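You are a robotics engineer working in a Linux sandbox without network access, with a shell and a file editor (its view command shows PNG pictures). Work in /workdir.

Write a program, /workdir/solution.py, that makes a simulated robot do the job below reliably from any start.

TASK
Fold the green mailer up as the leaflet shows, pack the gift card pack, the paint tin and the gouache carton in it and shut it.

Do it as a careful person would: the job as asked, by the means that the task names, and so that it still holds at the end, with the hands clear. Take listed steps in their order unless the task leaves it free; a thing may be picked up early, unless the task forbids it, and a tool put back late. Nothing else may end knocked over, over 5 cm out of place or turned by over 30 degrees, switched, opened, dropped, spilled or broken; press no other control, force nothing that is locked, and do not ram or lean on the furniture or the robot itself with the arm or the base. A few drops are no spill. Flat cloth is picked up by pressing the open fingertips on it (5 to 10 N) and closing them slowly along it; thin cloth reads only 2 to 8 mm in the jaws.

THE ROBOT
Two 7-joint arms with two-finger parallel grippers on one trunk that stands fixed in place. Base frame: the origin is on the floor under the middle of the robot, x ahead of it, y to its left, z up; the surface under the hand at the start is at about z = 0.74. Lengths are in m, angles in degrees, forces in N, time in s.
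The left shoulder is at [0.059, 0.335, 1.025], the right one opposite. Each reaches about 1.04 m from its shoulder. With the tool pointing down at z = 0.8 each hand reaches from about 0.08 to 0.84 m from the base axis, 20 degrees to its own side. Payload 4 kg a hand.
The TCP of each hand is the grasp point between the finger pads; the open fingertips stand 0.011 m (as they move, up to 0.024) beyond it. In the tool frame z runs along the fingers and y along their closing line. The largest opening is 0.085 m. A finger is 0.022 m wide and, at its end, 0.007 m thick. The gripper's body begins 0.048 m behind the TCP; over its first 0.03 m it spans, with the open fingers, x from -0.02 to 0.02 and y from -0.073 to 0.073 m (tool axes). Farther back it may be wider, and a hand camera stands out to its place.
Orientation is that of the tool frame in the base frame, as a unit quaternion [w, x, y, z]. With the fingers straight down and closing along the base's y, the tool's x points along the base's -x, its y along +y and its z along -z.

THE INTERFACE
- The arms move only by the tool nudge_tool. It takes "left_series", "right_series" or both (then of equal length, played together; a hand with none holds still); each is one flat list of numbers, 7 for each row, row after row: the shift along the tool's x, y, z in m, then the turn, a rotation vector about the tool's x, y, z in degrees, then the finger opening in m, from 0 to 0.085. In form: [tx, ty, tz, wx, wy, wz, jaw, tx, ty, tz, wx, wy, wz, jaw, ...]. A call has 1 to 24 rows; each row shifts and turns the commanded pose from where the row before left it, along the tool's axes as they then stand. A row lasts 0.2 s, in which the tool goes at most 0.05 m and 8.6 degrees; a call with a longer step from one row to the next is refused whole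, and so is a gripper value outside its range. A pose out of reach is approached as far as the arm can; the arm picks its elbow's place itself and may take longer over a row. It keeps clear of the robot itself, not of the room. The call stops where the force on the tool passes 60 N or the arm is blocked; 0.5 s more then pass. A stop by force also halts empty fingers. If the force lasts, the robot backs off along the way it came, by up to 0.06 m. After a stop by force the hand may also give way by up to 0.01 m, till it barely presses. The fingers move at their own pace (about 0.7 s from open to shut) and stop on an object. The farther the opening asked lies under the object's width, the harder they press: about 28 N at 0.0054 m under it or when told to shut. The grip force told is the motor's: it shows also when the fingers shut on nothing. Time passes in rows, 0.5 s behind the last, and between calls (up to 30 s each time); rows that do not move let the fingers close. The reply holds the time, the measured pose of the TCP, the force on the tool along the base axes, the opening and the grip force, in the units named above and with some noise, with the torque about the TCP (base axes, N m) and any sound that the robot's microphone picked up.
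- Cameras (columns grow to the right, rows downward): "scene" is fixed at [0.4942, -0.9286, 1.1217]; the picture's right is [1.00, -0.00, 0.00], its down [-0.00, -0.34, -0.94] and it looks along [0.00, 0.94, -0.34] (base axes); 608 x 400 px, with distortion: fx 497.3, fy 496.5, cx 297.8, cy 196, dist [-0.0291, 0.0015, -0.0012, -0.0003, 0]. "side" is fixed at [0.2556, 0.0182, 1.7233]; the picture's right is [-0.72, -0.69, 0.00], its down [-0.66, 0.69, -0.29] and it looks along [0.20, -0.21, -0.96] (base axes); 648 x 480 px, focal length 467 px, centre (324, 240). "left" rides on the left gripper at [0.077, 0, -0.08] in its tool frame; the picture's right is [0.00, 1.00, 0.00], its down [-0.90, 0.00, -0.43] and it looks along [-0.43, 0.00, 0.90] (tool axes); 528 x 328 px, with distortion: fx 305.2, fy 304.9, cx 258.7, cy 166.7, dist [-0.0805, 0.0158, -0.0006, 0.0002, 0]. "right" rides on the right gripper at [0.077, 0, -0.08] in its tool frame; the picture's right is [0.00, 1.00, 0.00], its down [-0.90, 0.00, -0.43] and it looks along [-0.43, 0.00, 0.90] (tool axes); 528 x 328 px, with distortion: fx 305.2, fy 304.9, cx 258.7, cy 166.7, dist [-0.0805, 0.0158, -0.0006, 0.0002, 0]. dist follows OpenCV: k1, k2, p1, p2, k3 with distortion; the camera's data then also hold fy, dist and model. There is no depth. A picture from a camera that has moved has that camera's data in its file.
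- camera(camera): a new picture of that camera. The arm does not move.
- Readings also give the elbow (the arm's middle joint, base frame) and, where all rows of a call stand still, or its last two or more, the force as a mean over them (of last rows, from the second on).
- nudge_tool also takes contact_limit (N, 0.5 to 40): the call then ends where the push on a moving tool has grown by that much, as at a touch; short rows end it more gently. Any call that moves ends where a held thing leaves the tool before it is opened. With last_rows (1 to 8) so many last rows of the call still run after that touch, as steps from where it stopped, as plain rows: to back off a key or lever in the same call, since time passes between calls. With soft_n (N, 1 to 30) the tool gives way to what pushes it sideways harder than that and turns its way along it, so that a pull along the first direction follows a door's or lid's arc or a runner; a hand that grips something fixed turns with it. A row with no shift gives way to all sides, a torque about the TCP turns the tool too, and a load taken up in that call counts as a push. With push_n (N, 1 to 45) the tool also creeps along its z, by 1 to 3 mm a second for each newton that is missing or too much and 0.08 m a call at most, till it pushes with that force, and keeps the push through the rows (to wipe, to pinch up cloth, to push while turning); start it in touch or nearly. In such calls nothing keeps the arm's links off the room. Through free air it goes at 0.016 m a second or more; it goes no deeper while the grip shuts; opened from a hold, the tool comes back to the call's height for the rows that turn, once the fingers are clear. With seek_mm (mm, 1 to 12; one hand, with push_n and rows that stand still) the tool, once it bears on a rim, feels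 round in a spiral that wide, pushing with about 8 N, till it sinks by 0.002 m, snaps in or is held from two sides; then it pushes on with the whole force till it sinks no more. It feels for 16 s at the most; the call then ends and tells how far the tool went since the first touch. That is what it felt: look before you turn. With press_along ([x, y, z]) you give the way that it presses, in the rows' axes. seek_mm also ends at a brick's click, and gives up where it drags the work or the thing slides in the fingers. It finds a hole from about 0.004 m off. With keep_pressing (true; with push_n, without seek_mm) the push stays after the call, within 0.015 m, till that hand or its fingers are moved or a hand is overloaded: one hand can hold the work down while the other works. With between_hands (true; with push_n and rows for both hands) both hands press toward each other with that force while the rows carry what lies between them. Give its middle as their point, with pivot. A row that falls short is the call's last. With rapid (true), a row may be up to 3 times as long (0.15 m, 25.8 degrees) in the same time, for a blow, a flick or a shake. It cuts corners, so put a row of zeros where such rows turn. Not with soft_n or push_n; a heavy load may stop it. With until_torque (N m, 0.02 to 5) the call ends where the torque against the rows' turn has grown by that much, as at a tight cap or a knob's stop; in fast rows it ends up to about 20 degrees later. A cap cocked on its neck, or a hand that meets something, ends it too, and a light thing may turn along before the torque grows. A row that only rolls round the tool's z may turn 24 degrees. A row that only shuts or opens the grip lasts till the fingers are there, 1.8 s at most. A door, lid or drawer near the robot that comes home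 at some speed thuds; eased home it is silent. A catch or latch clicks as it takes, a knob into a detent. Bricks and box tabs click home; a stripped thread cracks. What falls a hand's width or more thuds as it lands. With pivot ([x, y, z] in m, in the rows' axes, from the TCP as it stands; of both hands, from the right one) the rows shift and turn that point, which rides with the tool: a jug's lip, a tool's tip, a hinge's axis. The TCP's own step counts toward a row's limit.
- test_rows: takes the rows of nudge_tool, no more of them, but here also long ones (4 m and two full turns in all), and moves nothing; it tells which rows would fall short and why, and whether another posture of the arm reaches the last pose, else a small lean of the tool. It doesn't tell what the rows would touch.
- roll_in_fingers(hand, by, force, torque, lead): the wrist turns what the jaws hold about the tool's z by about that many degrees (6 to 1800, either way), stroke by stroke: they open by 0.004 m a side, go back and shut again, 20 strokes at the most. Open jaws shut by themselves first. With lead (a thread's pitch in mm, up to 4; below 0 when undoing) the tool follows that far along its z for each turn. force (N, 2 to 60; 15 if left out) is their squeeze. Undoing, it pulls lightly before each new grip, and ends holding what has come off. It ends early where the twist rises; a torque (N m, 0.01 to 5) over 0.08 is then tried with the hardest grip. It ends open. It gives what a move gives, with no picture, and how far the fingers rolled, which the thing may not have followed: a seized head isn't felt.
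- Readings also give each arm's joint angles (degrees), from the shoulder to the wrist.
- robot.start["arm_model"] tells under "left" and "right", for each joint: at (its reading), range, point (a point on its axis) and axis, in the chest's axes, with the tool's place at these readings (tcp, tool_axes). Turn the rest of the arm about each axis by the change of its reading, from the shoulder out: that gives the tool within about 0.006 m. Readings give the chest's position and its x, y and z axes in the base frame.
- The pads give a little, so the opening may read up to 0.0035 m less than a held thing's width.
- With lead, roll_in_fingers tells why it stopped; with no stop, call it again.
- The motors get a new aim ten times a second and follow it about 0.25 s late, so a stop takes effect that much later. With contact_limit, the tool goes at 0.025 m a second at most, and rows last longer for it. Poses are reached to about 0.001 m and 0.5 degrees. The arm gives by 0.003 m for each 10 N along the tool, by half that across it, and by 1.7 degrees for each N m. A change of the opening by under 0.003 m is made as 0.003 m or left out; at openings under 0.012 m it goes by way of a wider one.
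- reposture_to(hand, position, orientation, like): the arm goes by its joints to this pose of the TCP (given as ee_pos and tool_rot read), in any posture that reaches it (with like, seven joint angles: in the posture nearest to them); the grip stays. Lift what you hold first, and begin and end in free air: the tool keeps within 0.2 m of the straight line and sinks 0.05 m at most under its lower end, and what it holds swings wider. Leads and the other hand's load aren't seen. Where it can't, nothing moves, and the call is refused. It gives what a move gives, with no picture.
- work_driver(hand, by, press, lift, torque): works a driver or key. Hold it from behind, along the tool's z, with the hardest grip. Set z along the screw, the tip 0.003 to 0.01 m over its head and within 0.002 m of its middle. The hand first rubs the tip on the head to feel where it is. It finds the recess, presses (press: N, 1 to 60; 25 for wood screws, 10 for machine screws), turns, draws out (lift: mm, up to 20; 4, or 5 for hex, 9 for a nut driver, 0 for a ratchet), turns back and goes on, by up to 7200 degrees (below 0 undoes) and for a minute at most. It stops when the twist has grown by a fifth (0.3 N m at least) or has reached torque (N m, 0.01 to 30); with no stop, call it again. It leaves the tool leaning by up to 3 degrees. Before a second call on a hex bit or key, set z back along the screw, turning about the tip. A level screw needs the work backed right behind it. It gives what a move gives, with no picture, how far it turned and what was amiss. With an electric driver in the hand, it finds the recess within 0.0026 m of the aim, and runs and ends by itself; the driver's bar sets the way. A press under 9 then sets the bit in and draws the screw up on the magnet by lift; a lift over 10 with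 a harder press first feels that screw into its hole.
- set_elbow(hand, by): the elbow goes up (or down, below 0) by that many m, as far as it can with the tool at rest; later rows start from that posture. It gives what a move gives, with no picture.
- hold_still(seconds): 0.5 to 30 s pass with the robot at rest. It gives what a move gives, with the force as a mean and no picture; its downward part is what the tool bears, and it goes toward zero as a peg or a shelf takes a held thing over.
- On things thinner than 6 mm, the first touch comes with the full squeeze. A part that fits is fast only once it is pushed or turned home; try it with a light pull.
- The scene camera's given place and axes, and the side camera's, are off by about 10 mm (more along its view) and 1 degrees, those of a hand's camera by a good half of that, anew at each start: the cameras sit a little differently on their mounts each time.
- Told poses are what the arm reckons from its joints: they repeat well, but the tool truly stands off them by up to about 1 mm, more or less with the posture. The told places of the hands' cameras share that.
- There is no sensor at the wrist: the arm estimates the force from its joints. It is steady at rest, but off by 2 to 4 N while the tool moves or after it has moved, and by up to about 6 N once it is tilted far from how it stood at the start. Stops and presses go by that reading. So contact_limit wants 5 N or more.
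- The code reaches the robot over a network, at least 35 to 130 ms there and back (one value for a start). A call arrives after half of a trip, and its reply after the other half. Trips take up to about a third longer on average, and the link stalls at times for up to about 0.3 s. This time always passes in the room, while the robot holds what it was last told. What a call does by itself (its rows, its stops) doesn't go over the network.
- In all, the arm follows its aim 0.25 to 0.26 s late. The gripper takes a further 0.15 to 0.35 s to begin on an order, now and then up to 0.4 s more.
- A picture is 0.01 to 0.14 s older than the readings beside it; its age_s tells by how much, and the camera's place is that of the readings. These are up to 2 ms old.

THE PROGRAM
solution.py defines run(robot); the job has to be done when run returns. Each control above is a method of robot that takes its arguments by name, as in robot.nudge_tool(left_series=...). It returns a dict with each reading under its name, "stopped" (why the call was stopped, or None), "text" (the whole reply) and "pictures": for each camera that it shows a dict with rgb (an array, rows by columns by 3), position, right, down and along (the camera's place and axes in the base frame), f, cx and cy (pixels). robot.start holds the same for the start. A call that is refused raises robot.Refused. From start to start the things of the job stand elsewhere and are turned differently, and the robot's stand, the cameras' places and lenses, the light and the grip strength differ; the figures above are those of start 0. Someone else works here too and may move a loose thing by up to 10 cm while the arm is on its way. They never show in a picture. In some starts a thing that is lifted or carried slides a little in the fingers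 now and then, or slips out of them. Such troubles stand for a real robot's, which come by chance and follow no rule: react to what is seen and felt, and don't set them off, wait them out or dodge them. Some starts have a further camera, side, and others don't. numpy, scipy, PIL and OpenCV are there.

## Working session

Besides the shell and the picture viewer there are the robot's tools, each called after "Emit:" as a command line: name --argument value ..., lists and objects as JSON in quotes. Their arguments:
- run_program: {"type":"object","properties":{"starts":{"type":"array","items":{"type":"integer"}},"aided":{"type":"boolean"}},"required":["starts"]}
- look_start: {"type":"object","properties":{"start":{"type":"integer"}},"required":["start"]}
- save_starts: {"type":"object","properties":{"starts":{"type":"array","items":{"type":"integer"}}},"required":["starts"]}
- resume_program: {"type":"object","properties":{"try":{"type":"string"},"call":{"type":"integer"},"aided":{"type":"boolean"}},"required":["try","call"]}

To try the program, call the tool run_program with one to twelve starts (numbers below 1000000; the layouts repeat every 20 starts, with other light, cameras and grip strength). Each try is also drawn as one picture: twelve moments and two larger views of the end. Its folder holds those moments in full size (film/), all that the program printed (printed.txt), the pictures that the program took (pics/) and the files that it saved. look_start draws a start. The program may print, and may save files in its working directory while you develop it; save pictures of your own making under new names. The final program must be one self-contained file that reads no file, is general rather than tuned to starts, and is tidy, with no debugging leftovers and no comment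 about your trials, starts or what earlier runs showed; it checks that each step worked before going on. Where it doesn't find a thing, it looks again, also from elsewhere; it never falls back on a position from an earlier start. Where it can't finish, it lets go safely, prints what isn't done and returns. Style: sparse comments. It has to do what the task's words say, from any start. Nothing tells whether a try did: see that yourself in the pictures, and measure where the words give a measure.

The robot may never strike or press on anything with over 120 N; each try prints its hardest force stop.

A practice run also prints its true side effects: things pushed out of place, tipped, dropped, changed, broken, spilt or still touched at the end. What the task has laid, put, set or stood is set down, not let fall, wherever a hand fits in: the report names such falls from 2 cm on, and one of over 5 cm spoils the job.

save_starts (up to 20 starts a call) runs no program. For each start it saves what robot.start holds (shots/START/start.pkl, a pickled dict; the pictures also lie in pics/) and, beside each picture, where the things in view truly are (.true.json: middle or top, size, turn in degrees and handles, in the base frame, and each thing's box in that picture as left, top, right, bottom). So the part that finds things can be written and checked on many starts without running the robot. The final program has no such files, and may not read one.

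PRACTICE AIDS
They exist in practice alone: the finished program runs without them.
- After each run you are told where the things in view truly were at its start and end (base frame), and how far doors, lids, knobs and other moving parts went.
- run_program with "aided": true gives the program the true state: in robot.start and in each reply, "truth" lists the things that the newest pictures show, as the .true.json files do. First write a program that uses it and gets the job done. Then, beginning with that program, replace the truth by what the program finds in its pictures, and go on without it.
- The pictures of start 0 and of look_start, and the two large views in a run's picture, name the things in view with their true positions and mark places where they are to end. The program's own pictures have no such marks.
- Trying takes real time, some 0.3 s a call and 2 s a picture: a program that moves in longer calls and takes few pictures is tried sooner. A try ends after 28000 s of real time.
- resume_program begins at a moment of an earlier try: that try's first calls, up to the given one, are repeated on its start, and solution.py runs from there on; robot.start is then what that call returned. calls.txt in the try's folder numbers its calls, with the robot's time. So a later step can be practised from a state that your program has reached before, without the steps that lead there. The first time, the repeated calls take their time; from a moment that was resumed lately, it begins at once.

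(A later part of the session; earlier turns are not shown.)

View /workdir/v/a.png

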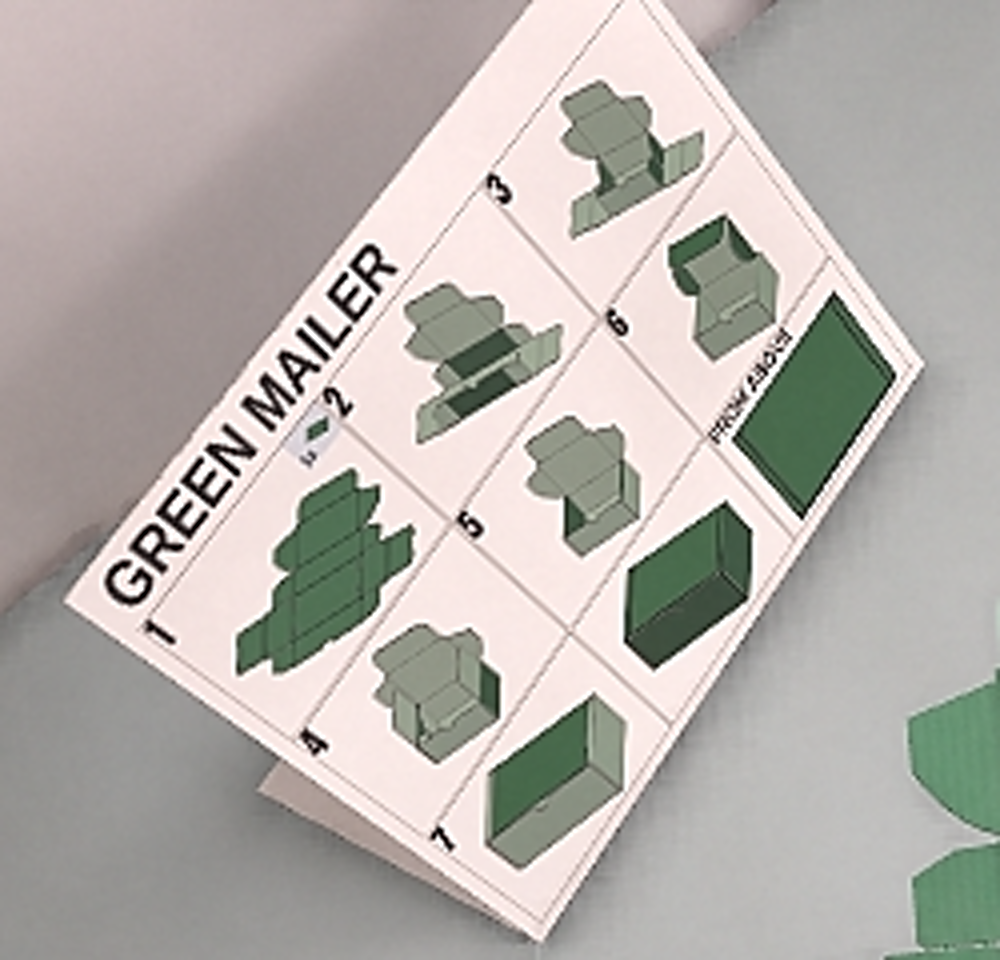

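View /workdir/v/b.png

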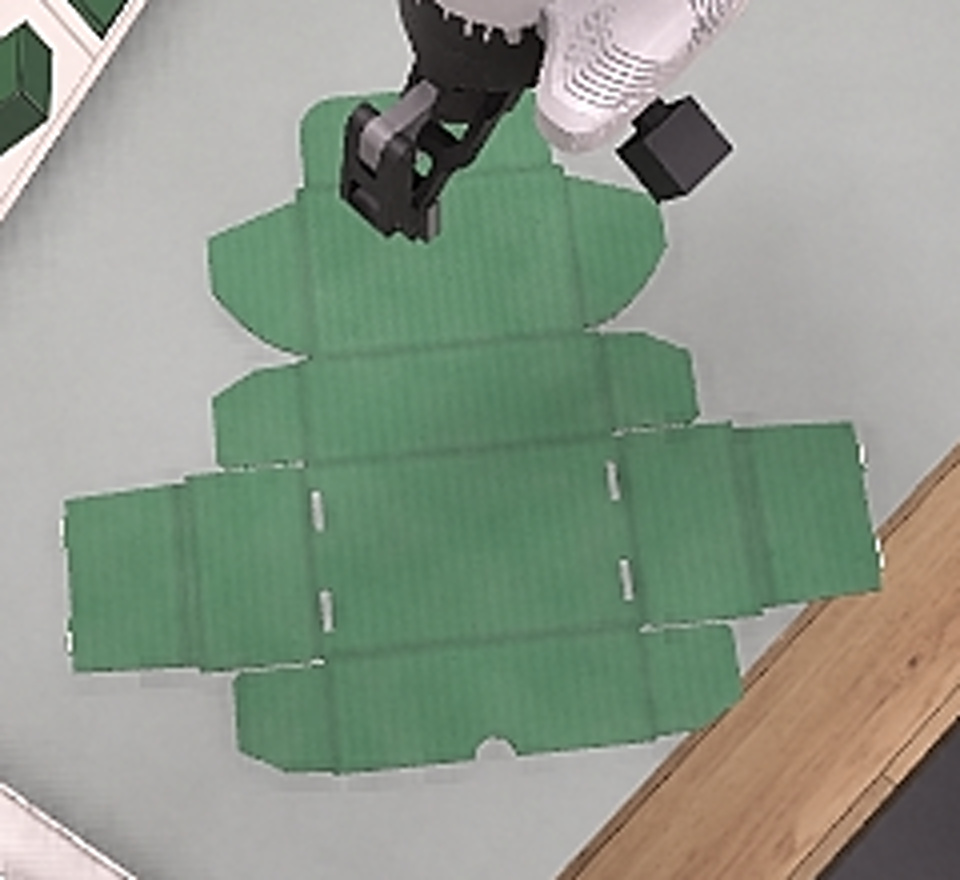

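```bash
cd /workdir; python3 - <<'E'
import cv2,numpy as np
for c in ['side','scene']:
    ims=[]
    for s in range(20):
        im=cv2.imread(f'shots/{s}/pics/000_{c}.png')
        im=cv2.resize(im,(400,290),interpolation=cv2.INTER_AREA)
        cv2.putText(im,str(s),(5,20),0,0.7,(0,0,255),2)
        ims.append(im)
    cv2.imwrite(f'v/m_{c}.png',np.vstack([np.hstack(ims[i*4:i*4+4]) for i in range(5)]))
E
for s in 0 1 2 3 4 5 6 7 8 9; do cat shots/$s/pics/000_side.json; echo; cat shots/$s/pics/000_scene.json; echo; done
```

```text
{"position": [0.2556, 0.0182, 1.7233], "right": [-0.7193, -0.6947, 0.0], "down": [-0.6646, 0.6882, -0.2912], "along": [0.2023, -0.2095, -0.9567], "f": 466.8, "cx": 324.0, "cy": 240.0, "age_s": 0.102}
{"position": [0.4942, -0.9286, 1.1217], "right": [1.0, -0.0029, 0.0], "down": [-0.001, -0.3351, -0.9422], "along": [0.0027, 0.9422, -0.3351], "f": 497.3, "cx": 297.8, "cy": 196.0, "fy": 496.5, "dist": [-0.0291, 0.0015, -0.0012, -0.0003, 0], "model": "radial", "age_s": 0.051}
{"position": [0.2622, -0.1827, 1.7135], "right": [0.4609, -0.8875, 0.0], "down": [-0.8538, -0.4434, -0.2728], "along": [0.2421, 0.1257, -0.9621], "f": 516.2, "cx": 324.0, "cy": 240.0, "age_s": 0.071}
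{"position": [0.0611, -0.7073, 1.2348], "right": [0.7497, -0.6618, 0.0], "down": [-0.3079, -0.3488, -0.8852], "along": [0.5858, 0.6636, -0.4653], "f": 489.3, "cx": 297.8, "cy": 196.0, "fy": 488.6, "dist": [-0.0291, 0.0015, -0.0012, -0.0003, 0], "model": "radial", "age_s": 0.106}
{"position": [0.217, 0.0227, 1.7318], "right": [-0.1545, -0.988, 0.0], "down": [-0.9541, 0.1492, -0.2596], "along": [0.2565, -0.0401, -0.9657], "f": 477.5, "cx": 324.0, "cy": 240.0, "age_s": 0.115}
{"position": [-0.1381, -1.0088, 1.2758], "right": [0.8527, -0.5224, 0.0], "down": [-0.1877, -0.3063, -0.9333], "along": [0.4875, 0.7958, -0.3592], "f": 526.4, "cx": 297.8, "cy": 196.0, "fy": 525.6, "dist": [-0.0291, 0.0015, -0.0012, -0.0003, 0], "model": "radial", "age_s": 0.099}
{"position": [0.1146, 0.0136, 2.0435], "right": [-0.106, -0.9944, 0.0], "down": [-0.9475, 0.101, -0.3032], "along": [0.3015, -0.0321, -0.9529], "f": 659.4, "cx": 324.0, "cy": 240.0, "age_s": 0.087}
{"position": [0.2202, -0.7792, 1.2195], "right": [0.9341, -0.357, 0.0], "down": [-0.1517, -0.3969, -0.9052], "along": [0.3232, 0.8456, -0.4249], "f": 511.5, "cx": 297.8, "cy": 196.0, "fy": 510.8, "dist": [-0.0291, 0.0015, -0.0012, -0.0003, 0], "model": "radial", "age_s": 0.078}
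{"position": [0.184, 0.1454, 1.7004], "right": [-0.5426, -0.84, 0.0], "down": [-0.7758, 0.5011, -0.3835], "along": [0.3221, -0.2081, -0.9235], "f": 480.2, "cx": 324.0, "cy": 240.0, "age_s": 0.041}
{"position": [0.1957, -0.7911, 1.0911], "right": [0.9099, -0.4147, 0.0], "down": [-0.111, -0.2434, -0.9635], "along": [0.3996, 0.8768, -0.2675], "f": 526.4, "cx": 297.8, "cy": 196.0, "fy": 525.6, "dist": [-0.0291, 0.0015, -0.0012, -0.0003, 0], "model": "radial", "age_s": 0.034}
{"position": [0.1259, 0.0307, 2.1019], "right": [-0.1304, -0.9915, 0.0], "down": [-0.9383, 0.1234, -0.3229], "along": [0.3202, -0.0421, -0.9464], "f": 659.4, "cx": 324.0, "cy": 240.0, "age_s": 0.102}
{"position": [0.1328, -0.858, 1.1273], "right": [0.863, -0.5052, 0.0], "down": [-0.1443, -0.2465, -0.9583], "along": [0.4841, 0.827, -0.2857], "f": 526.4, "cx": 297.8, "cy": 196.0, "fy": 525.6, "dist": [-0.0291, 0.0015, -0.0012, -0.0003, 0], "model": "radial", "age_s": 0.089}
{"position": [0.3628, -0.0695, 1.7656], "right": [0.295, -0.9555, 0.0], "down": [-0.9479, -0.2926, -0.1263], "along": [0.1206, 0.0372, -0.992], "f": 510.8, "cx": 324.0, "cy": 240.0, "age_s": 0.022}
{"position": [0.3604, -0.8092, 1.2515], "right": [0.9761, -0.2175, 0.0], "down": [-0.0985, -0.4418, -0.8917], "along": [0.194, 0.8703, -0.4527], "f": 509.9, "cx": 297.8, "cy": 196.0, "fy": 509.2, "dist": [-0.0291, 0.0015, -0.0012, -0.0003, 0], "model": "radial", "age_s": 0.044}
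{"position": [0.3029, -0.1306, 1.7817], "right": [0.0863, -0.9963, 0.0], "down": [-0.9909, -0.0858, -0.1041], "along": [0.1037, 0.009, -0.9946], "f": 503.0, "cx": 324.0, "cy": 240.0, "age_s": 0.063}
{"position": [-0.0642, -0.8174, 1.0729], "right": [0.7407, -0.6718, 0.0], "down": [-0.1537, -0.1695, -0.9735], "along": [0.654, 0.7211, -0.2288], "f": 526.4, "cx": 297.8, "cy": 196.0, "fy": 525.6, "dist": [-0.0291, 0.0015, -0.0012, -0.0003, 0], "model": "radial", "age_s": 0.096}
{"position": [0.3196, -0.0201, 1.7641], "right": [-0.0515, -0.9987, 0.0], "down": [-0.9754, 0.0503, -0.2144], "along": [0.2141, -0.011, -0.9767], "f": 516.0, "cx": 324.0, "cy": 240.0, "age_s": 0.066}
{"position": [0.08, -0.7298, 1.139], "right": [0.805, -0.5933, 0.0], "down": [-0.202, -0.2741, -0.9402], "along": [0.5579, 0.7568, -0.3405], "f": 526.4, "cx": 297.8, "cy": 196.0, "fy": 525.6, "dist": [-0.0291, 0.0015, -0.0012, -0.0003, 0], "model": "radial", "age_s": 0.078}
{"position": [0.3861, -0.0279, 1.779], "right": [-0.8906, -0.4548, 0.0], "down": [-0.4527, 0.8865, -0.0958], "along": [0.0436, -0.0853, -0.9954], "f": 425.2, "cx": 324.0, "cy": 240.0, "age_s": 0.078}
{"position": [0.2849, -0.9108, 1.135], "right": [0.9674, -0.2531, 0.0], "down": [-0.0808, -0.3087, -0.9477], "along": [0.2399, 0.9169, -0.3191], "f": 495.4, "cx": 297.8, "cy": 196.0, "fy": 494.7, "dist": [-0.0291, 0.0015, -0.0012, -0.0003, 0], "model": "radial", "age_s": 0.065}
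```

View /workdir/v/m_side.png

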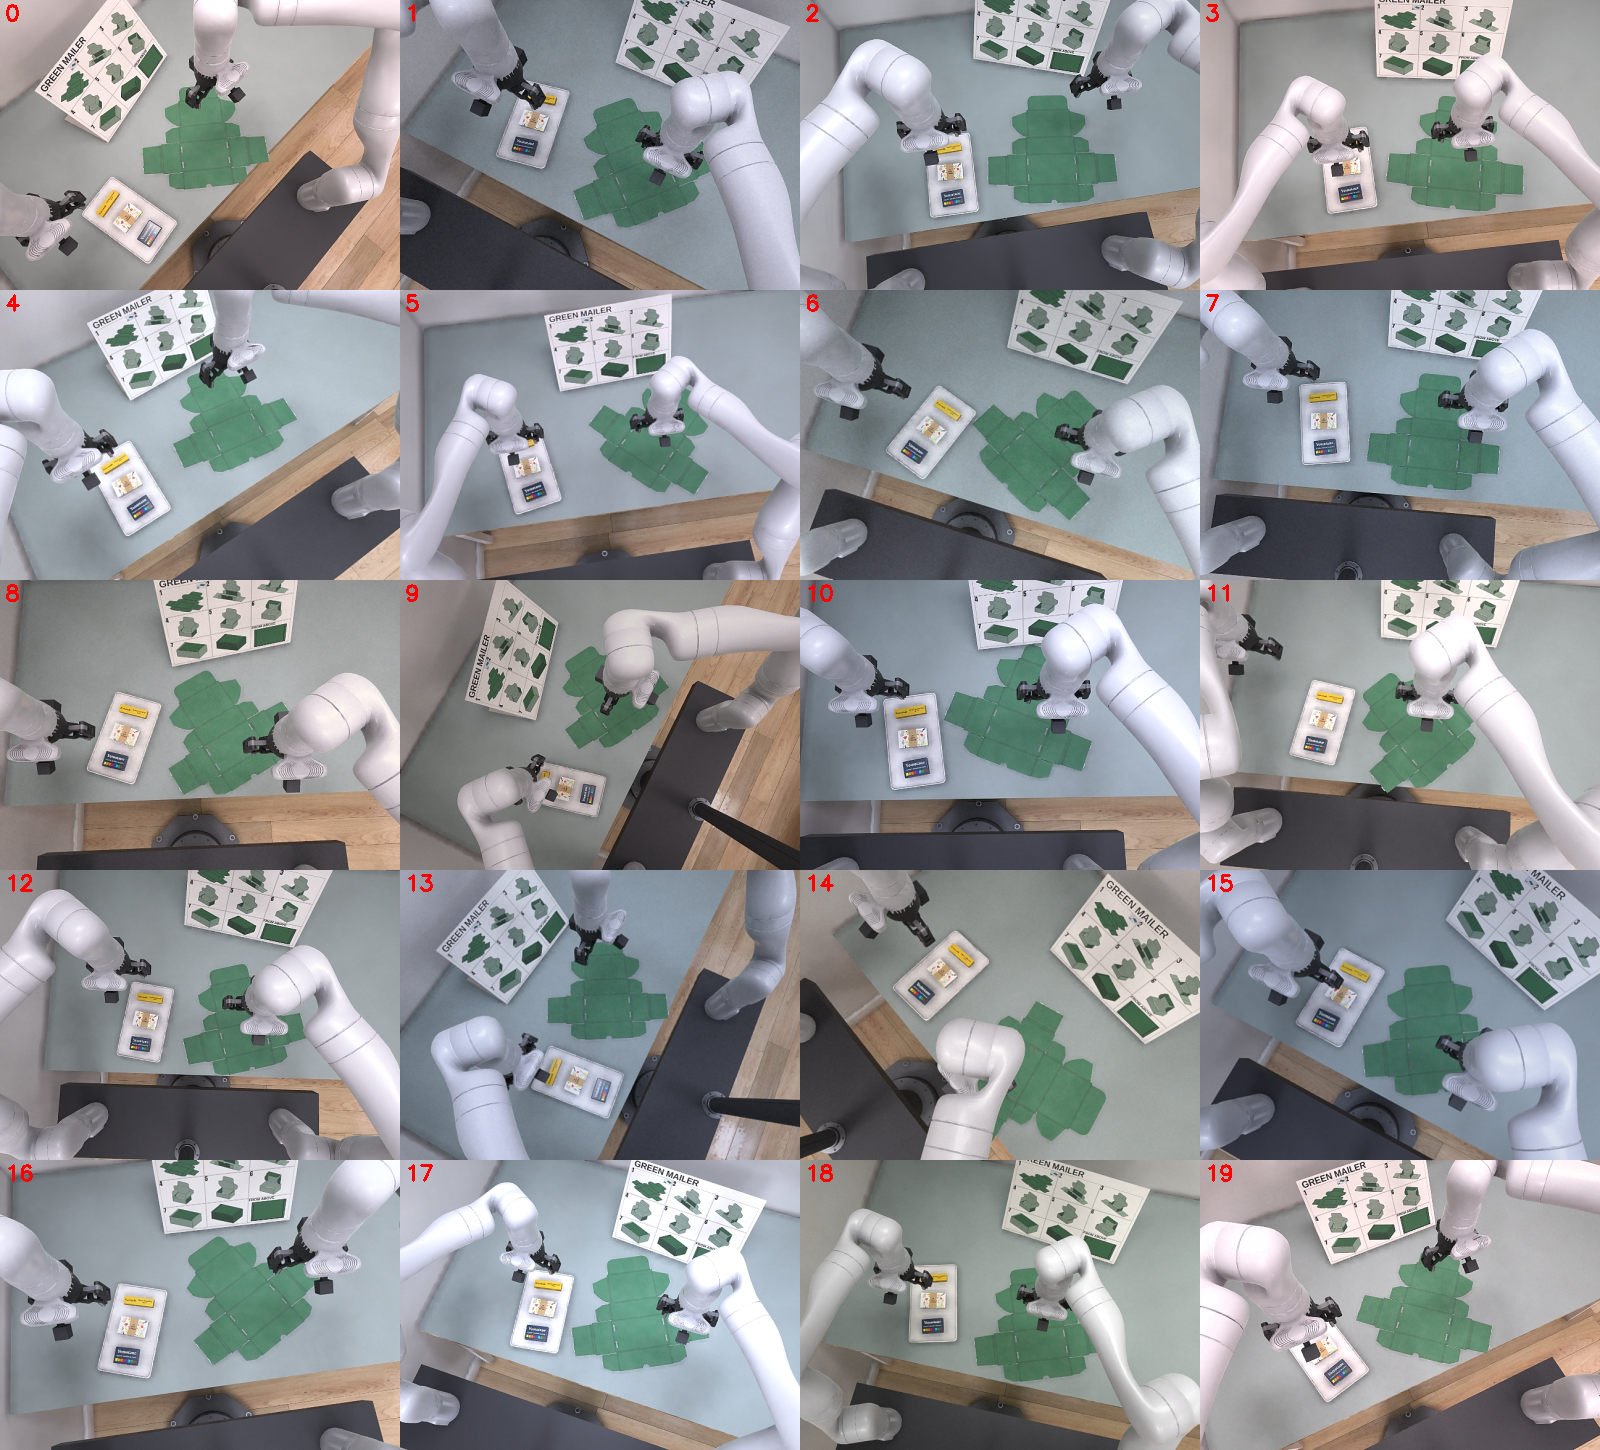

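View /workdir/v/m_scene.png

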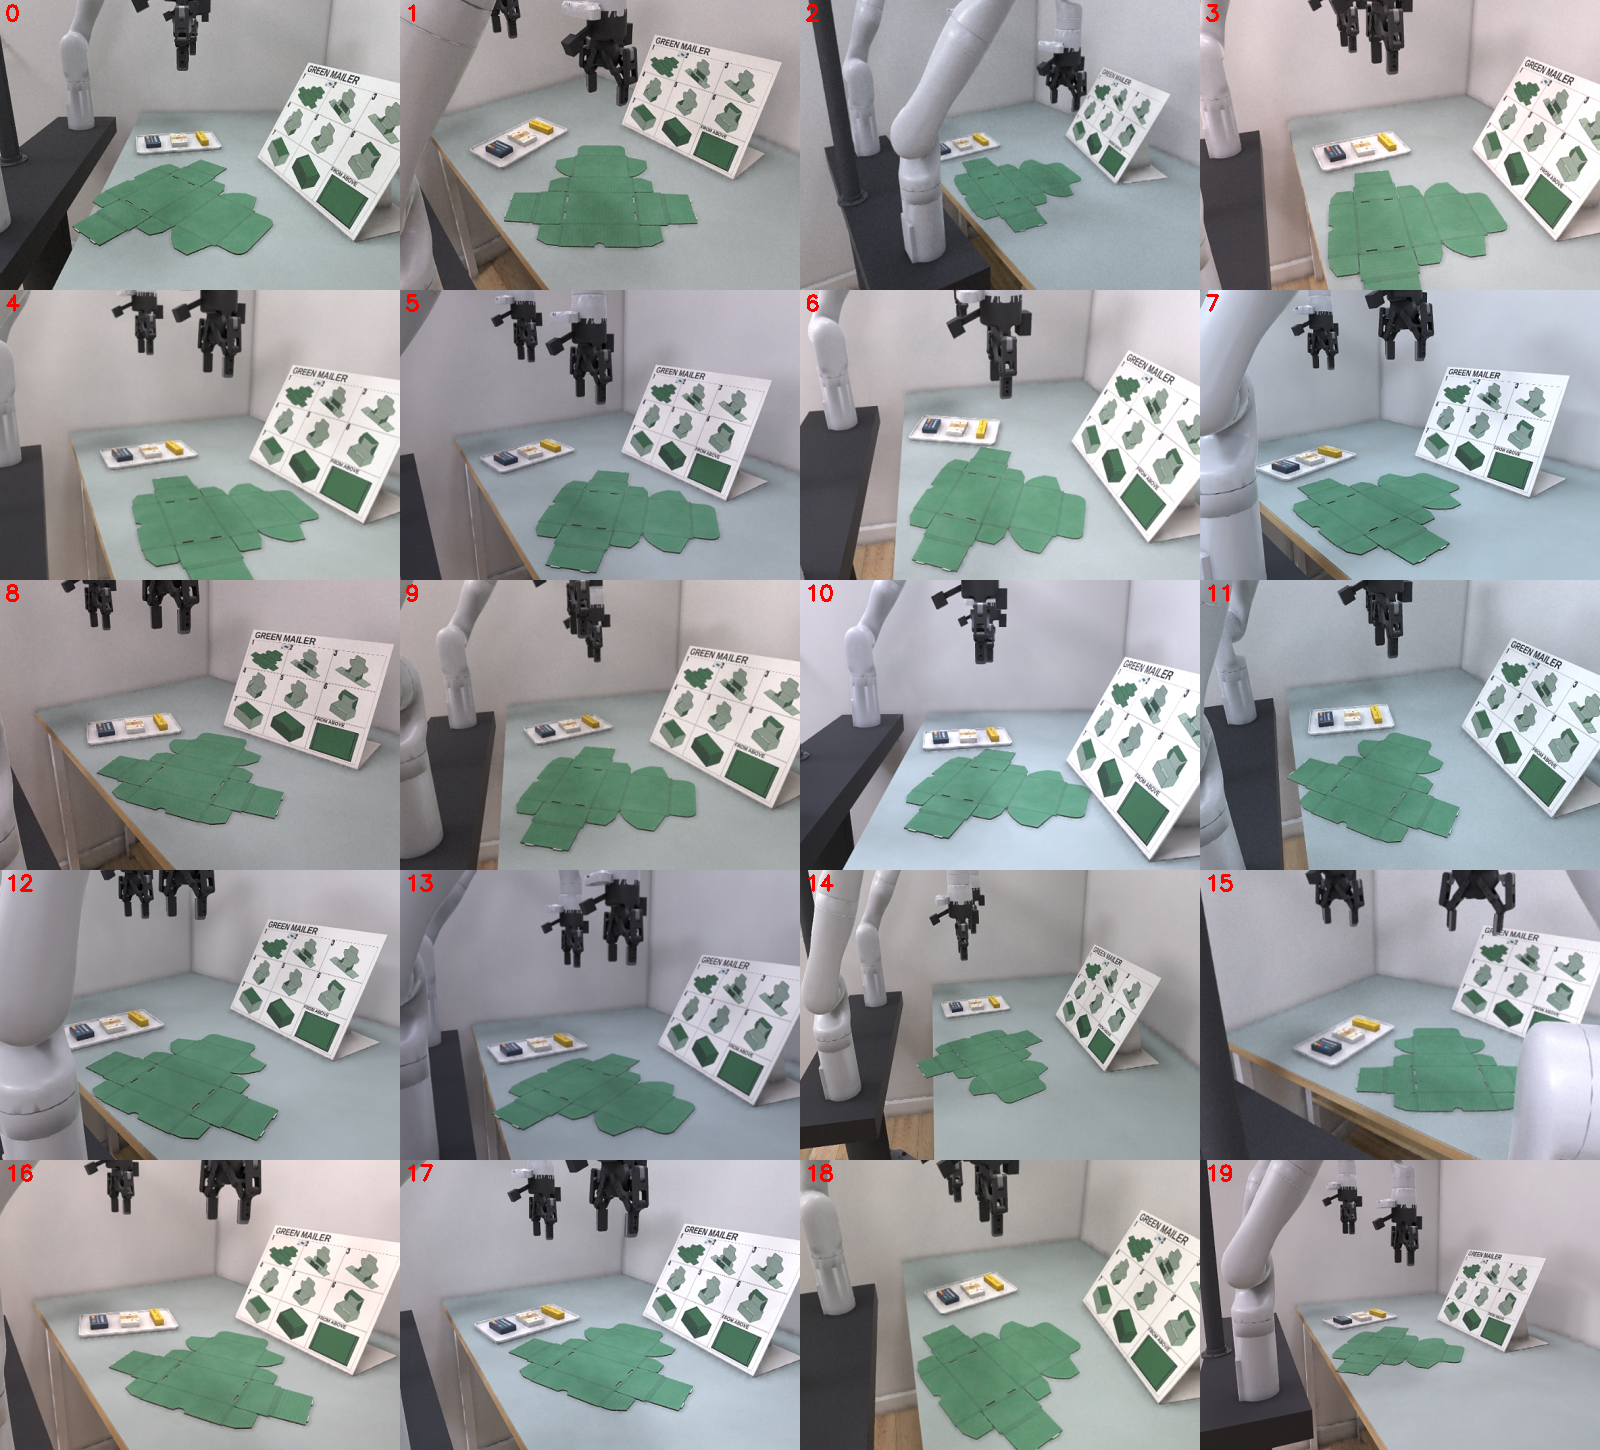

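```bash
cd /workdir; python3 - <<'E'
import json,numpy as np,collections
acc=collections.defaultdict(list)
for s in range(20):
    th={}
    for c in ['scene','side','left','right']:
        for t in json.load(open(f'shots/{s}/pics/000_{c}.true.json'))['things']: th[t['name']]=t
    m=th['green mailer']; c=np.array(m['centre'][:2])
    y0=np.radians(m['yaw'])
    if 'green mailer tuck flap' in th:
        d=np.array(th['green mailer tuck flap']['centre'][:2])-c
        y0=np.arctan2(d[1],d[0])-np.pi/2
    R=np.array([[np.cos(y0),np.sin(y0)],[-np.sin(y0),np.cos(y0)]])
    for n,t in th.items():
        if not n.startswith('green'): continue
        for k in ['centre','pivot','top']:
            if k in t: acc[n,k].append(R@(np.array(t[k][:2])-c))
        if 'handles' in t: acc[n,'handle'].append(R@(np.array(t['handles'][0][:2])-c))
        if 'shut_open' in t: acc[n,'so'].append(np.array(t['shut_open'])/1000)
for k,v in sorted(acc.items()): print(k,len(v),np.round(np.mean(v,0)*1000,1),np.round(np.std(v,0)*1000,1))
E
mkdir -p dev
cat > dev/lib0.py <<'E'
import numpy as np, time, pickle
from scipy.spatial.transform import Rotation as Rot, Slerp

def unit(v):
    v=np.asarray(v,float); return v/np.linalg.norm(v)
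def frame(z,y):
    z=unit(z); y=np.asarray(y,float); y=unit(y-z*(y@z)); return np.column_stack([np.cross(y,z),y,z])
def quatR(q): return Rot.from_quat([q[1],q[2],q[3],q[0]]).as_matrix()
def rot(axis,deg): return Rot.from_rotvec(unit(axis)*np.radians(deg)).as_matrix()

class Rig:
    def __init__(s,robot):
        s.robot=robot; s.last=robot.start; s.cmd={}; s.n=0
        for h in ('left','right'):
            s.cmd[h]=s.pose(h)+(min(0.085,max(0,s.last[h+'_grip_width'])),)
    def pose(s,h): return np.array(s.last[h+'_ee_pos'],float),quatR(s.last[h+'_tool_rot'])
    def force(s,h): return np.array(s.last[h+'_contact_force'],float)
    def go(s,left=None,right=None,step=0.04,turn=8,**kw):
        way={h:(w if isinstance(w,list) else [w]) for h,w in (('left',left),('right',right)) if w is not None}
        cur={h:s.cmd[h] for h in way}; rows={h:[] for h in way}; ends=[]
        for i in range(max(map(len,way.values()))):
            tg={h:w[min(i,len(w)-1)] for h,w in way.items()}
            n=1
            for h in way:
                n=max(n,int(np.ceil(np.linalg.norm(tg[h][0]-cur[h][0])/step)),int(np.ceil(np.degrees(Rot.from_matrix(cur[h][1].T@tg[h][1]).magnitude())/turn)))
            st=dict(cur)
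            for k in range(1,n+1):
                for h in way:
                    p0,R0,j0=st[h]; p1,R1,j1=tg[h]
                    rv=Rot.from_matrix(R0.T@R1).as_rotvec()
                    p=p0+(p1-p0)*k/n; R=R0@Rot.from_rotvec(rv*k/n).as_matrix()
                    rows[h].append([*(cur[h][1].T@(p-cur[h][0])),*np.degrees(rv/n),j1])
                    cur[h]=(p,R,j1)
                ends.append(dict(cur))
        for a in range(0,len(ends),24):
            b=min(a+24,len(ends))
            t=time.time()
            s.last=s.robot.nudge_tool(**{h+'_series':[float(x) for r in rows[h][a:b] for x in r] for h in way},**kw)
            s.n+=1
            if s.last['stopped']:
                print('STOP',s.last['stopped'])
                for h in way: s.cmd[h]=s.pose(h)+(ends[b-1][h][2],)
                return False
            s.cmd.update(ends[b-1])
        return True
    def say(s,tag=''):
        o=f"[{s.n}] t={s.last['time']:.1f} {tag}"
        for h in ('left','right'):
            p,R=s.pose(h)
            o+=f" | {h[0]} err={np.round((p-s.cmd[h][0])*1000,1)} {np.degrees(Rot.from_matrix(R.T@s.cmd[h][1]).magnitude()):.1f}d F={np.round(s.force(h),1)} w={s.last[h+'_grip_width']*1000:.1f}"
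        print(o)
    def shot(s,c):
        r=s.robot.camera(camera=c); s.n+=1
        return r['pictures'][c]
E
cat > dev/e1.py <<'E'
def run(robot):
    g=Rig(robot)
    T={t['name']:t for t in robot.start['truth']} if isinstance(robot.start['truth'],list) else robot.start['truth']
    print(list(T.keys()))
    D=frame([0,0,-1],[0,1,0])
    t=time.time()
    g.go(left=(np.array([0.45,0.3,1.05]),D,0.085),right=(np.array([0.53,-0.19,1.12]),rot([0,1,0],25.4)@D,0.085)); g.say()
    print(time.time()-t, g.last.keys(), g.last.get('pictures',{}).keys()); print(g.last['text'])
    t=time.time()
    r=robot.camera(camera='right'); print(time.time()-t, r.keys(), r['text'])
    for x,y in [(0.40,-0.17),(0.45,-0.30),(0.45,-0.06),(0.62,-0.2)]:
        R=rot([0,1,0],25.4)@D
        g.go(right=(np.array([x,y,0.96])-R@np.array([0.077,0,-0.08]),R,0.085)); g.say(); g.shot('right')
    R=rot([0,1,0],-25)@D
    g.go(right=(np.array([0.62,-0.15,1.02]),R,0.085)); g.say(); g.shot('right')
    g.go(right=(np.array([0.40,-0.2,1.0]),D,0.0)); g.say()
    g.go(right=(np.array([0.40,-0.45,0.78]),D,0.0)); g.say()
    g.go(right=(np.array([0.40,-0.45,0.74]),D,0.0),contact_limit=6); g.say(); print(g.last['text'])
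    for i in range(3):
        g.go(right=g.cmd['right']); g.say(); print(g.pose('right')[0])
    for i in range(3):
        g.go(right=(g.cmd['right'][0]-[0,0,0.001],D,0)); g.say(); print(g.pose('right')[0])
    for i in range(2):
        g.go(right=g.cmd['right']); g.say(); print(g.pose('right')[0])
    g.go(right=(np.array([0.40,-0.45,0.78]),D,0.085)); g.say()
    g.go(right=(np.array([0.40,-0.45,0.74]),D,0.085),contact_limit=6); g.say(); print(g.last['text'])
    g.go(right=(np.array([0.40,-0.45,0.85]),D,0.085)); g.say()
E
cat dev/lib0.py dev/e1.py > solution.py
```

```text
('green mailer', 'centre') 20 [0. 0.] [0. 0.]
('green mailer back wall', 'centre') 19 [ 0.1 85.6] [0.4 0.6]
('green mailer back wall', 'pivot') 19 [ 0.1 54. ] [0.5 0.5]
('green mailer back wall', 'so') 19 [90.  0.] [0. 0.]
('green mailer front wall', 'centre') 14 [  0.1 -85.3] [0.4 0.4]
('green mailer front wall', 'pivot') 14 [  0.  -53.9] [0.4 0.4]
('green mailer front wall', 'so') 14 [90.  0.] [0. 0.]
('green mailer inside', 'top') 20 [-0.1  4.1] [0.3 0.5]
('green mailer left back ear', 'centre') 16 [-108.6   84.3] [0.4 0.5]
('green mailer left back ear', 'handle') 16 [-126.9   80.3] [0.5 0.5]
('green mailer left back ear', 'pivot') 16 [-84.8  86.3] [0.5 0.6]
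('green mailer left back ear', 'so') 16 [90.  0.] [0. 0.]
('green mailer left front ear', 'centre') 11 [-108.7  -84.1] [0.3 0.4]
('green mailer left front ear', 'handle') 11 [-126.9  -80.3] [0.6 0.5]
('green mailer left front ear', 'pivot') 11 [-84.9 -86.4] [0.5 0.5]
('green mailer left front ear', 'so') 11 [90.  0.] [0. 0.]
('green mailer left inner wall', 'centre') 5 [-189.    0.] [0.4 0.7]
('green mailer left inner wall', 'handle') 5 [-212.2    0. ] [0.4 0.5]
('green mailer left inner wall', 'pivot') 5 [-157.8    0.3] [0.3 0.5]
('green mailer left inner wall', 'so') 5 [90.  0.] [0. 0.]
('green mailer left lid wing', 'centre') 12 [-100.4  169.5] [0.3 0.4]
('green mailer left lid wing', 'handle') 12 [-123.   180.1] [0.4 0.5]
('green mailer left lid wing', 'pivot') 12 [-77.1 167.9] [0.4 0.5]
('green mailer left lid wing', 'so') 12 [90.  0.] [0. 0.]
('green mailer left outer wall', 'centre') 15 [-119.9   -0. ] [0.3 0.6]
('green mailer left outer wall', 'pivot') 15 [-88.1   0.1] [0.4 0.5]
('green mailer left outer wall', 'so') 15 [90.  0.] [0. 0.]
('green mailer left wall top', 'centre') 12 [-1.548e+02 -1.000e-01] [0.5 0.6]
('green mailer left wall top', 'pivot') 12 [-1.514e+02 -1.000e-01] [0.4 0.7]
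('green mailer left wall top', 'so') 12 [90.  0.] [0. 0.]
('green mailer lid', 'centre') 13 [  0.2 169.4] [0.6 0.4]
('green mailer lid', 'pivot') 13 [1.000e-01 1.169e+02] [0.5 0.4]
('green mailer lid', 'so') 13 [90.  0.] [0. 0.]
('green mailer right back ear', 'centre') 20 [108.7  84.1] [0.4 0.7]
('green mailer right back ear', 'handle') 20 [126.8  80.2] [0.5 0.7]
('green mailer right back ear', 'pivot') 20 [85.1 86.1] [0.5 0.5]
('green mailer right back ear', 'so') 20 [90.  0.] [0. 0.]
('green mailer right front ear', 'centre') 9 [108.6 -84.3] [0.3 0.7]
('green mailer right front ear', 'handle') 9 [126.6 -80.3] [0.5 0.6]
('green mailer right front ear', 'pivot') 9 [ 84.9 -86.5] [0.4 0.5]
('green mailer right front ear', 'so') 9 [90.  0.] [0. 0.]
('green mailer right inner wall', 'centre') 8 [189.3  -0.3] [0.5 0.9]
('green mailer right inner wall', 'handle') 8 [ 2.126e+02 -2.000e-01] [0.4 0.8]
('green mailer right inner wall', 'pivot') 8 [158.2  -0.2] [0.3 0.6]
('green mailer right inner wall', 'so') 8 [90.  0.] [0. 0.]
('green mailer right lid wing', 'centre') 9 [100.1 169.8] [0.4 0.5]
('green mailer right lid wing', 'handle') 9 [123.  180.2] [0.4 0.6]
('green mailer right lid wing', 'pivot') 9 [ 76.9 167.9] [0.3 0.6]
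('green mailer right lid wing', 'so') 9 [90.  0.] [0. 0.]
('green mailer right outer wall', 'centre') 18 [ 1.199e+02 -1.000e-01] [0.5 0.7]
('green mailer right outer wall', 'pivot') 18 [88.2 -0.1] [0.4 0.6]
('green mailer right outer wall', 'so') 18 [90.  0.] [0. 0.]
('green mailer right wall top', 'centre') 14 [ 1.549e+02 -1.000e-01] [0.4 0.8]
('green mailer right wall top', 'pivot') 14 [151.1  -0. ] [0.4 1. ]
('green mailer right wall top', 'so') 14 [90.  0.] [0. 0.]
('green mailer tuck flap', 'centre') 7 [  0.  249.5] [0.  0.4]
('green mailer tuck flap', 'handle') 7 [1.000e-01 2.698e+02] [0.4 0.6]
('green mailer tuck flap', 'pivot') 7 [1.000e-01 2.215e+02] [0.4 0.5]
('green mailer tuck flap', 'so') 7 [90.  0.] [0. 0.]
```

Emit:
run_program --starts '[4]' --aided true

```text
start 4: the program ran to its end; ended at 29 s after 26 calls; force stops 1, the hardest at 60 N; side effects: none; picture: runs/002_start4/film.png
truly, at the start (base frame, m): green mailer middle [0.453, -0.18, 0.741], turned -98.0 degrees; gift card pack middle [0.484, 0.228, 0.752], turned -92.0 degrees; green mailer inside top [0.457, -0.181, 0.743], turned -98.0 degrees; paint tin middle [0.394, 0.227, 0.752], turned -87.0 degrees; gouache carton middle [0.567, 0.228, 0.753], turned -88.0 degrees; green mailer back wall middle [0.538, -0.192, 0.741], turned to -0.0 degrees (shut 90.0, open 0.0); green mailer left back ear middle [0.551, -0.084, 0.741], turned to 0.0 degrees (shut 90.0, open 0.0); goods tray middle [0.479, 0.228, 0.745], turned -90.0 degrees; green mailer left outer wall middle [0.469, -0.061, 0.741], turned to -0.0 degrees (shut 90.0, open 0.0); green mailer lid middle [0.621, -0.203, 0.741], turned to -0.0 degrees (shut 90.0, open 0.0); green mailer left lid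 wing middle [0.635, -0.104, 0.741], turned to 0.0 degrees (shut 90.0, open 0.0); green mailer left wall top middle [0.474, -0.027, 0.741], turned to 0.0 degrees (shut 90.0, open 0.0); green mailer right back ear middle [0.522, -0.299, 0.741], turned to 0.0 degrees (shut 90.0, open 0.0); green mailer front wall middle [0.369, -0.169, 0.741], turned to 0.0 degrees (shut 90.0, open 0.0); green mailer left inner wall middle [0.479, 0.007, 0.741], turned to 0.0 degrees (shut 90.0, open 0.0); green mailer left front ear middle [0.385, -0.061, 0.741], turned to -0.0 degrees (shut 90.0, open 0.0)
truly, at the end (base frame, m): green mailer middle [0.453, -0.18, 0.741], turned -98.0 degrees; gift card pack middle [0.484, 0.228, 0.752], turned -92.0 degrees; green mailer inside top [0.457, -0.181, 0.743], turned -98.0 degrees; paint tin middle [0.394, 0.227, 0.752], turned -87.0 degrees; gouache carton middle [0.567, 0.228, 0.753], turned -88.0 degrees; green mailer right inner wall middle [0.427, -0.368, 0.741], turned to 0.0 degrees (shut 90.0, open 0.0); green mailer right wall top middle [0.432, -0.334, 0.741], turned to 0.0 degrees (shut 90.0, open 0.0); green mailer right outer wall middle [0.437, -0.299, 0.741], turned to -0.0 degrees (shut 90.0, open 0.0); green mailer right front ear middle [0.355, -0.276, 0.741], turned to -0.0 degrees (shut 90.0, open 0.0); green mailer right back ear middle [0.522, -0.299, 0.741], turned to 0.0 degrees (shut 90.0, open 0.0); green mailer right lid wing middle [0.607, -0.303, 0.741], turned to 0.0 degrees (shut 90.0, open 0.0); green mailer front wall middle [0.369, -0.169, 0.741], turned to 0.0 degrees (shut 90.0, open 0.0); green mailer back wall middle [0.538, -0.192, 0.741], turned to -0.0 degrees (shut 90.0, open 0.0); goods tray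 middle [0.479, 0.228, 0.745], turned -90.0 degrees; green mailer lid middle [0.621, -0.203, 0.741], turned to -0.0 degrees (shut 90.0, open 0.0); green mailer tuck flap middle [0.7, -0.214, 0.741], turned to -0.0 degrees (shut 90.0, open 0.0)
truly, parts that move: green mailer back wall turns from 90 (shut) to 0 (open) degrees: -0 at the start, -0 to -0 on the way, -0 at the end; green mailer left back ear turns from 90 (shut) to 0 (open) degrees: 0 at the start, 0 to 0 on the way, 0 at the end; green mailer left outer wall turns from 90 (shut) to 0 (open) degrees: -0 at the start, -0 to -0 on the way, -0 at the end; green mailer lid turns from 90 (shut) to 0 (open) degrees: -0 at the start, -0 to -0 on the way, -0 at the end; green mailer left lid wing turns from 90 (shut) to 0 (open) degrees: 0 at the start, 0 to 0 on the way, 0 at the end; green mailer left wall top turns from 90 (shut) to 0 (open) degrees: 0 at the start, 0 to 0 on the way, 0 at the end; green mailer right back ear turns from 90 (shut) to 0 (open) degrees: 0 at the start, 0 to 0 on the way, 0 at the end; green mailer front wall turns from 90 (shut) to 0 (open) degrees: 0 at the start, 0 to 0 on the way, 0 at the end
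[ 0.5 -0.5  0.1] w=85.1 | r err=[0.1 0.3 0. ] 0.1d F=[-2.  -2.5  2.6] w=0.0
[ 0.4198 -0.4058  0.7653]
[17] t=21.1  | l err=[-0.2  0.2  0.1] 0.0d F=[ 0.5 -0.5  0.1] w=85.1 | r err=[0.1 0.3 0. ] 0.1d F=[-1.9 -2.4  2.6] w=0.0
[ 0.4198 -0.4058  0.7653]
[18] t=22.0  | l err=[-0.1  0.1  0.1] 0.0d F=[ 1.  -0.6 -0.2] w=85.1 | r err=[ 0.4  0.8 -0.3] 0.2d F=[ 1.6 -0.3  2.2] w=0.0
[ 0.4201 -0.4053  0.764 ]
[19] t=22.7  | l err=[-0.2  0.2  0.1] 0.0d F=[ 0.9 -0.6 -0.1] w=85.1 | r err=[0.3 0.8 0.7] 0.2d F=[-0.4  0.1  6.1] w=0.0
[ 0.42   -0.4053  0.764 ]
[20] t=23.5  | l err=[-0.2  0.3  0.1] 0.0d F=[ 0.9 -0.6 -0.2] w=85.1 | r err=[0.3 0.8 1.7] 0.2d F=[-0.7  0.1  8.1] w=0.0
[ 0.42   -0.4053  0.764 ]
[21] t=24.2  | l err=[-0.3  0.3  0.2] 0.0d F=[ 0.9 -0.5 -0.2] w=85.1 | r err=[0.3 0.8 1.7] 0.2d F=[-0.8  0.1  8.6] w=0.0
[ 0.42   -0.4053  0.764 ]
[22] t=25.0  | l err=[-0.2  0.3  0.2] 0.0d F=[ 1.  -0.5 -0.2] w=85.1 | r err=[0.3 0.8 1.7] 0.2d F=[-0.8  0.1  8.6] w=0.0
[ 0.42   -0.4053  0.764 ]
[23] t=25.9  | l err=[0.  0.2 0.1] 0.0d F=[ 1.  -1.   0.1] w=85.1 | r err=[-0.7  0.9 -0.9] 0.0d F=[ 1.   1.1 -0.5] w=72.0
STOP stopped in row 2 (right hand): the force on the tool changed by as much as was asked; the commanded pose now lies on the row's line, as far along as the tool got
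[24] t=28.0  | l err=[-0.1  0.2  0.1] 0.0d F=[ 0.7 -0.1  0.1] w=85.1 | r err=[0. 0. 0.] 0.0d F=[-0.4  1.   2.1] w=85.1
time: 28.0
left_ee_pos: [0.4499, 0.3002, 1.0501]
left_tool_rot: [0.0, 0.0, 1.0, 0.0]
left_contact_force: [0.7, -0.1, 0.1]
left_ft_torque: [-0.16, 0.15, -0.03]
left_grip_width: 0.0851
left_grip_force: 0.1
left_joint angles: [-34.7, 18.8, -52.9, 91.1, 15.3, 77.8, 160.0]
left_elbow: [0.1632, 0.4111, 1.4252]
right_ee_pos: [0.4003, -0.4493, 0.751]
right_tool_rot: [0.001, -0.001, 1.0, 0.001]
right_contact_force: [-0.4, 1.0, 2.1]
right_ft_torque: [-0.05, -0.02, 0.16]
right_grip_width: 0.0851
right_grip_force: 0.4
right_joint angles: [-39.9, 42.0, -28.5, 122.4, 45.4, 26.5, 155.8]
right_elbow: [0.2701, -0.5141, 1.3402]
right joints allow a turn about the tool's z of: [360.0, -40.0]
chest position: [0.0, 0.0002, 1.0248]
chest axes: [[1.0, 0.0, 0.0], [0.0, 1.0, 0.0], [0.0, 0.0, 1.0]]
stops so far: 1, the hardest at 60 N
stopped in row 2 (right hand): the force on the tool changed by as much as was asked; the commanded pose now lies on the row's line, as far along as the tool got
[25] t=29.3  | l err=[-0.1  0.1  0.1] 0.0d F=[ 0.7 -0.5  0.2] w=85.1 | r err=[-0.6  0.5 -0.2] 0.4d F=[0.4 0.2 1.8] w=85.1
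```

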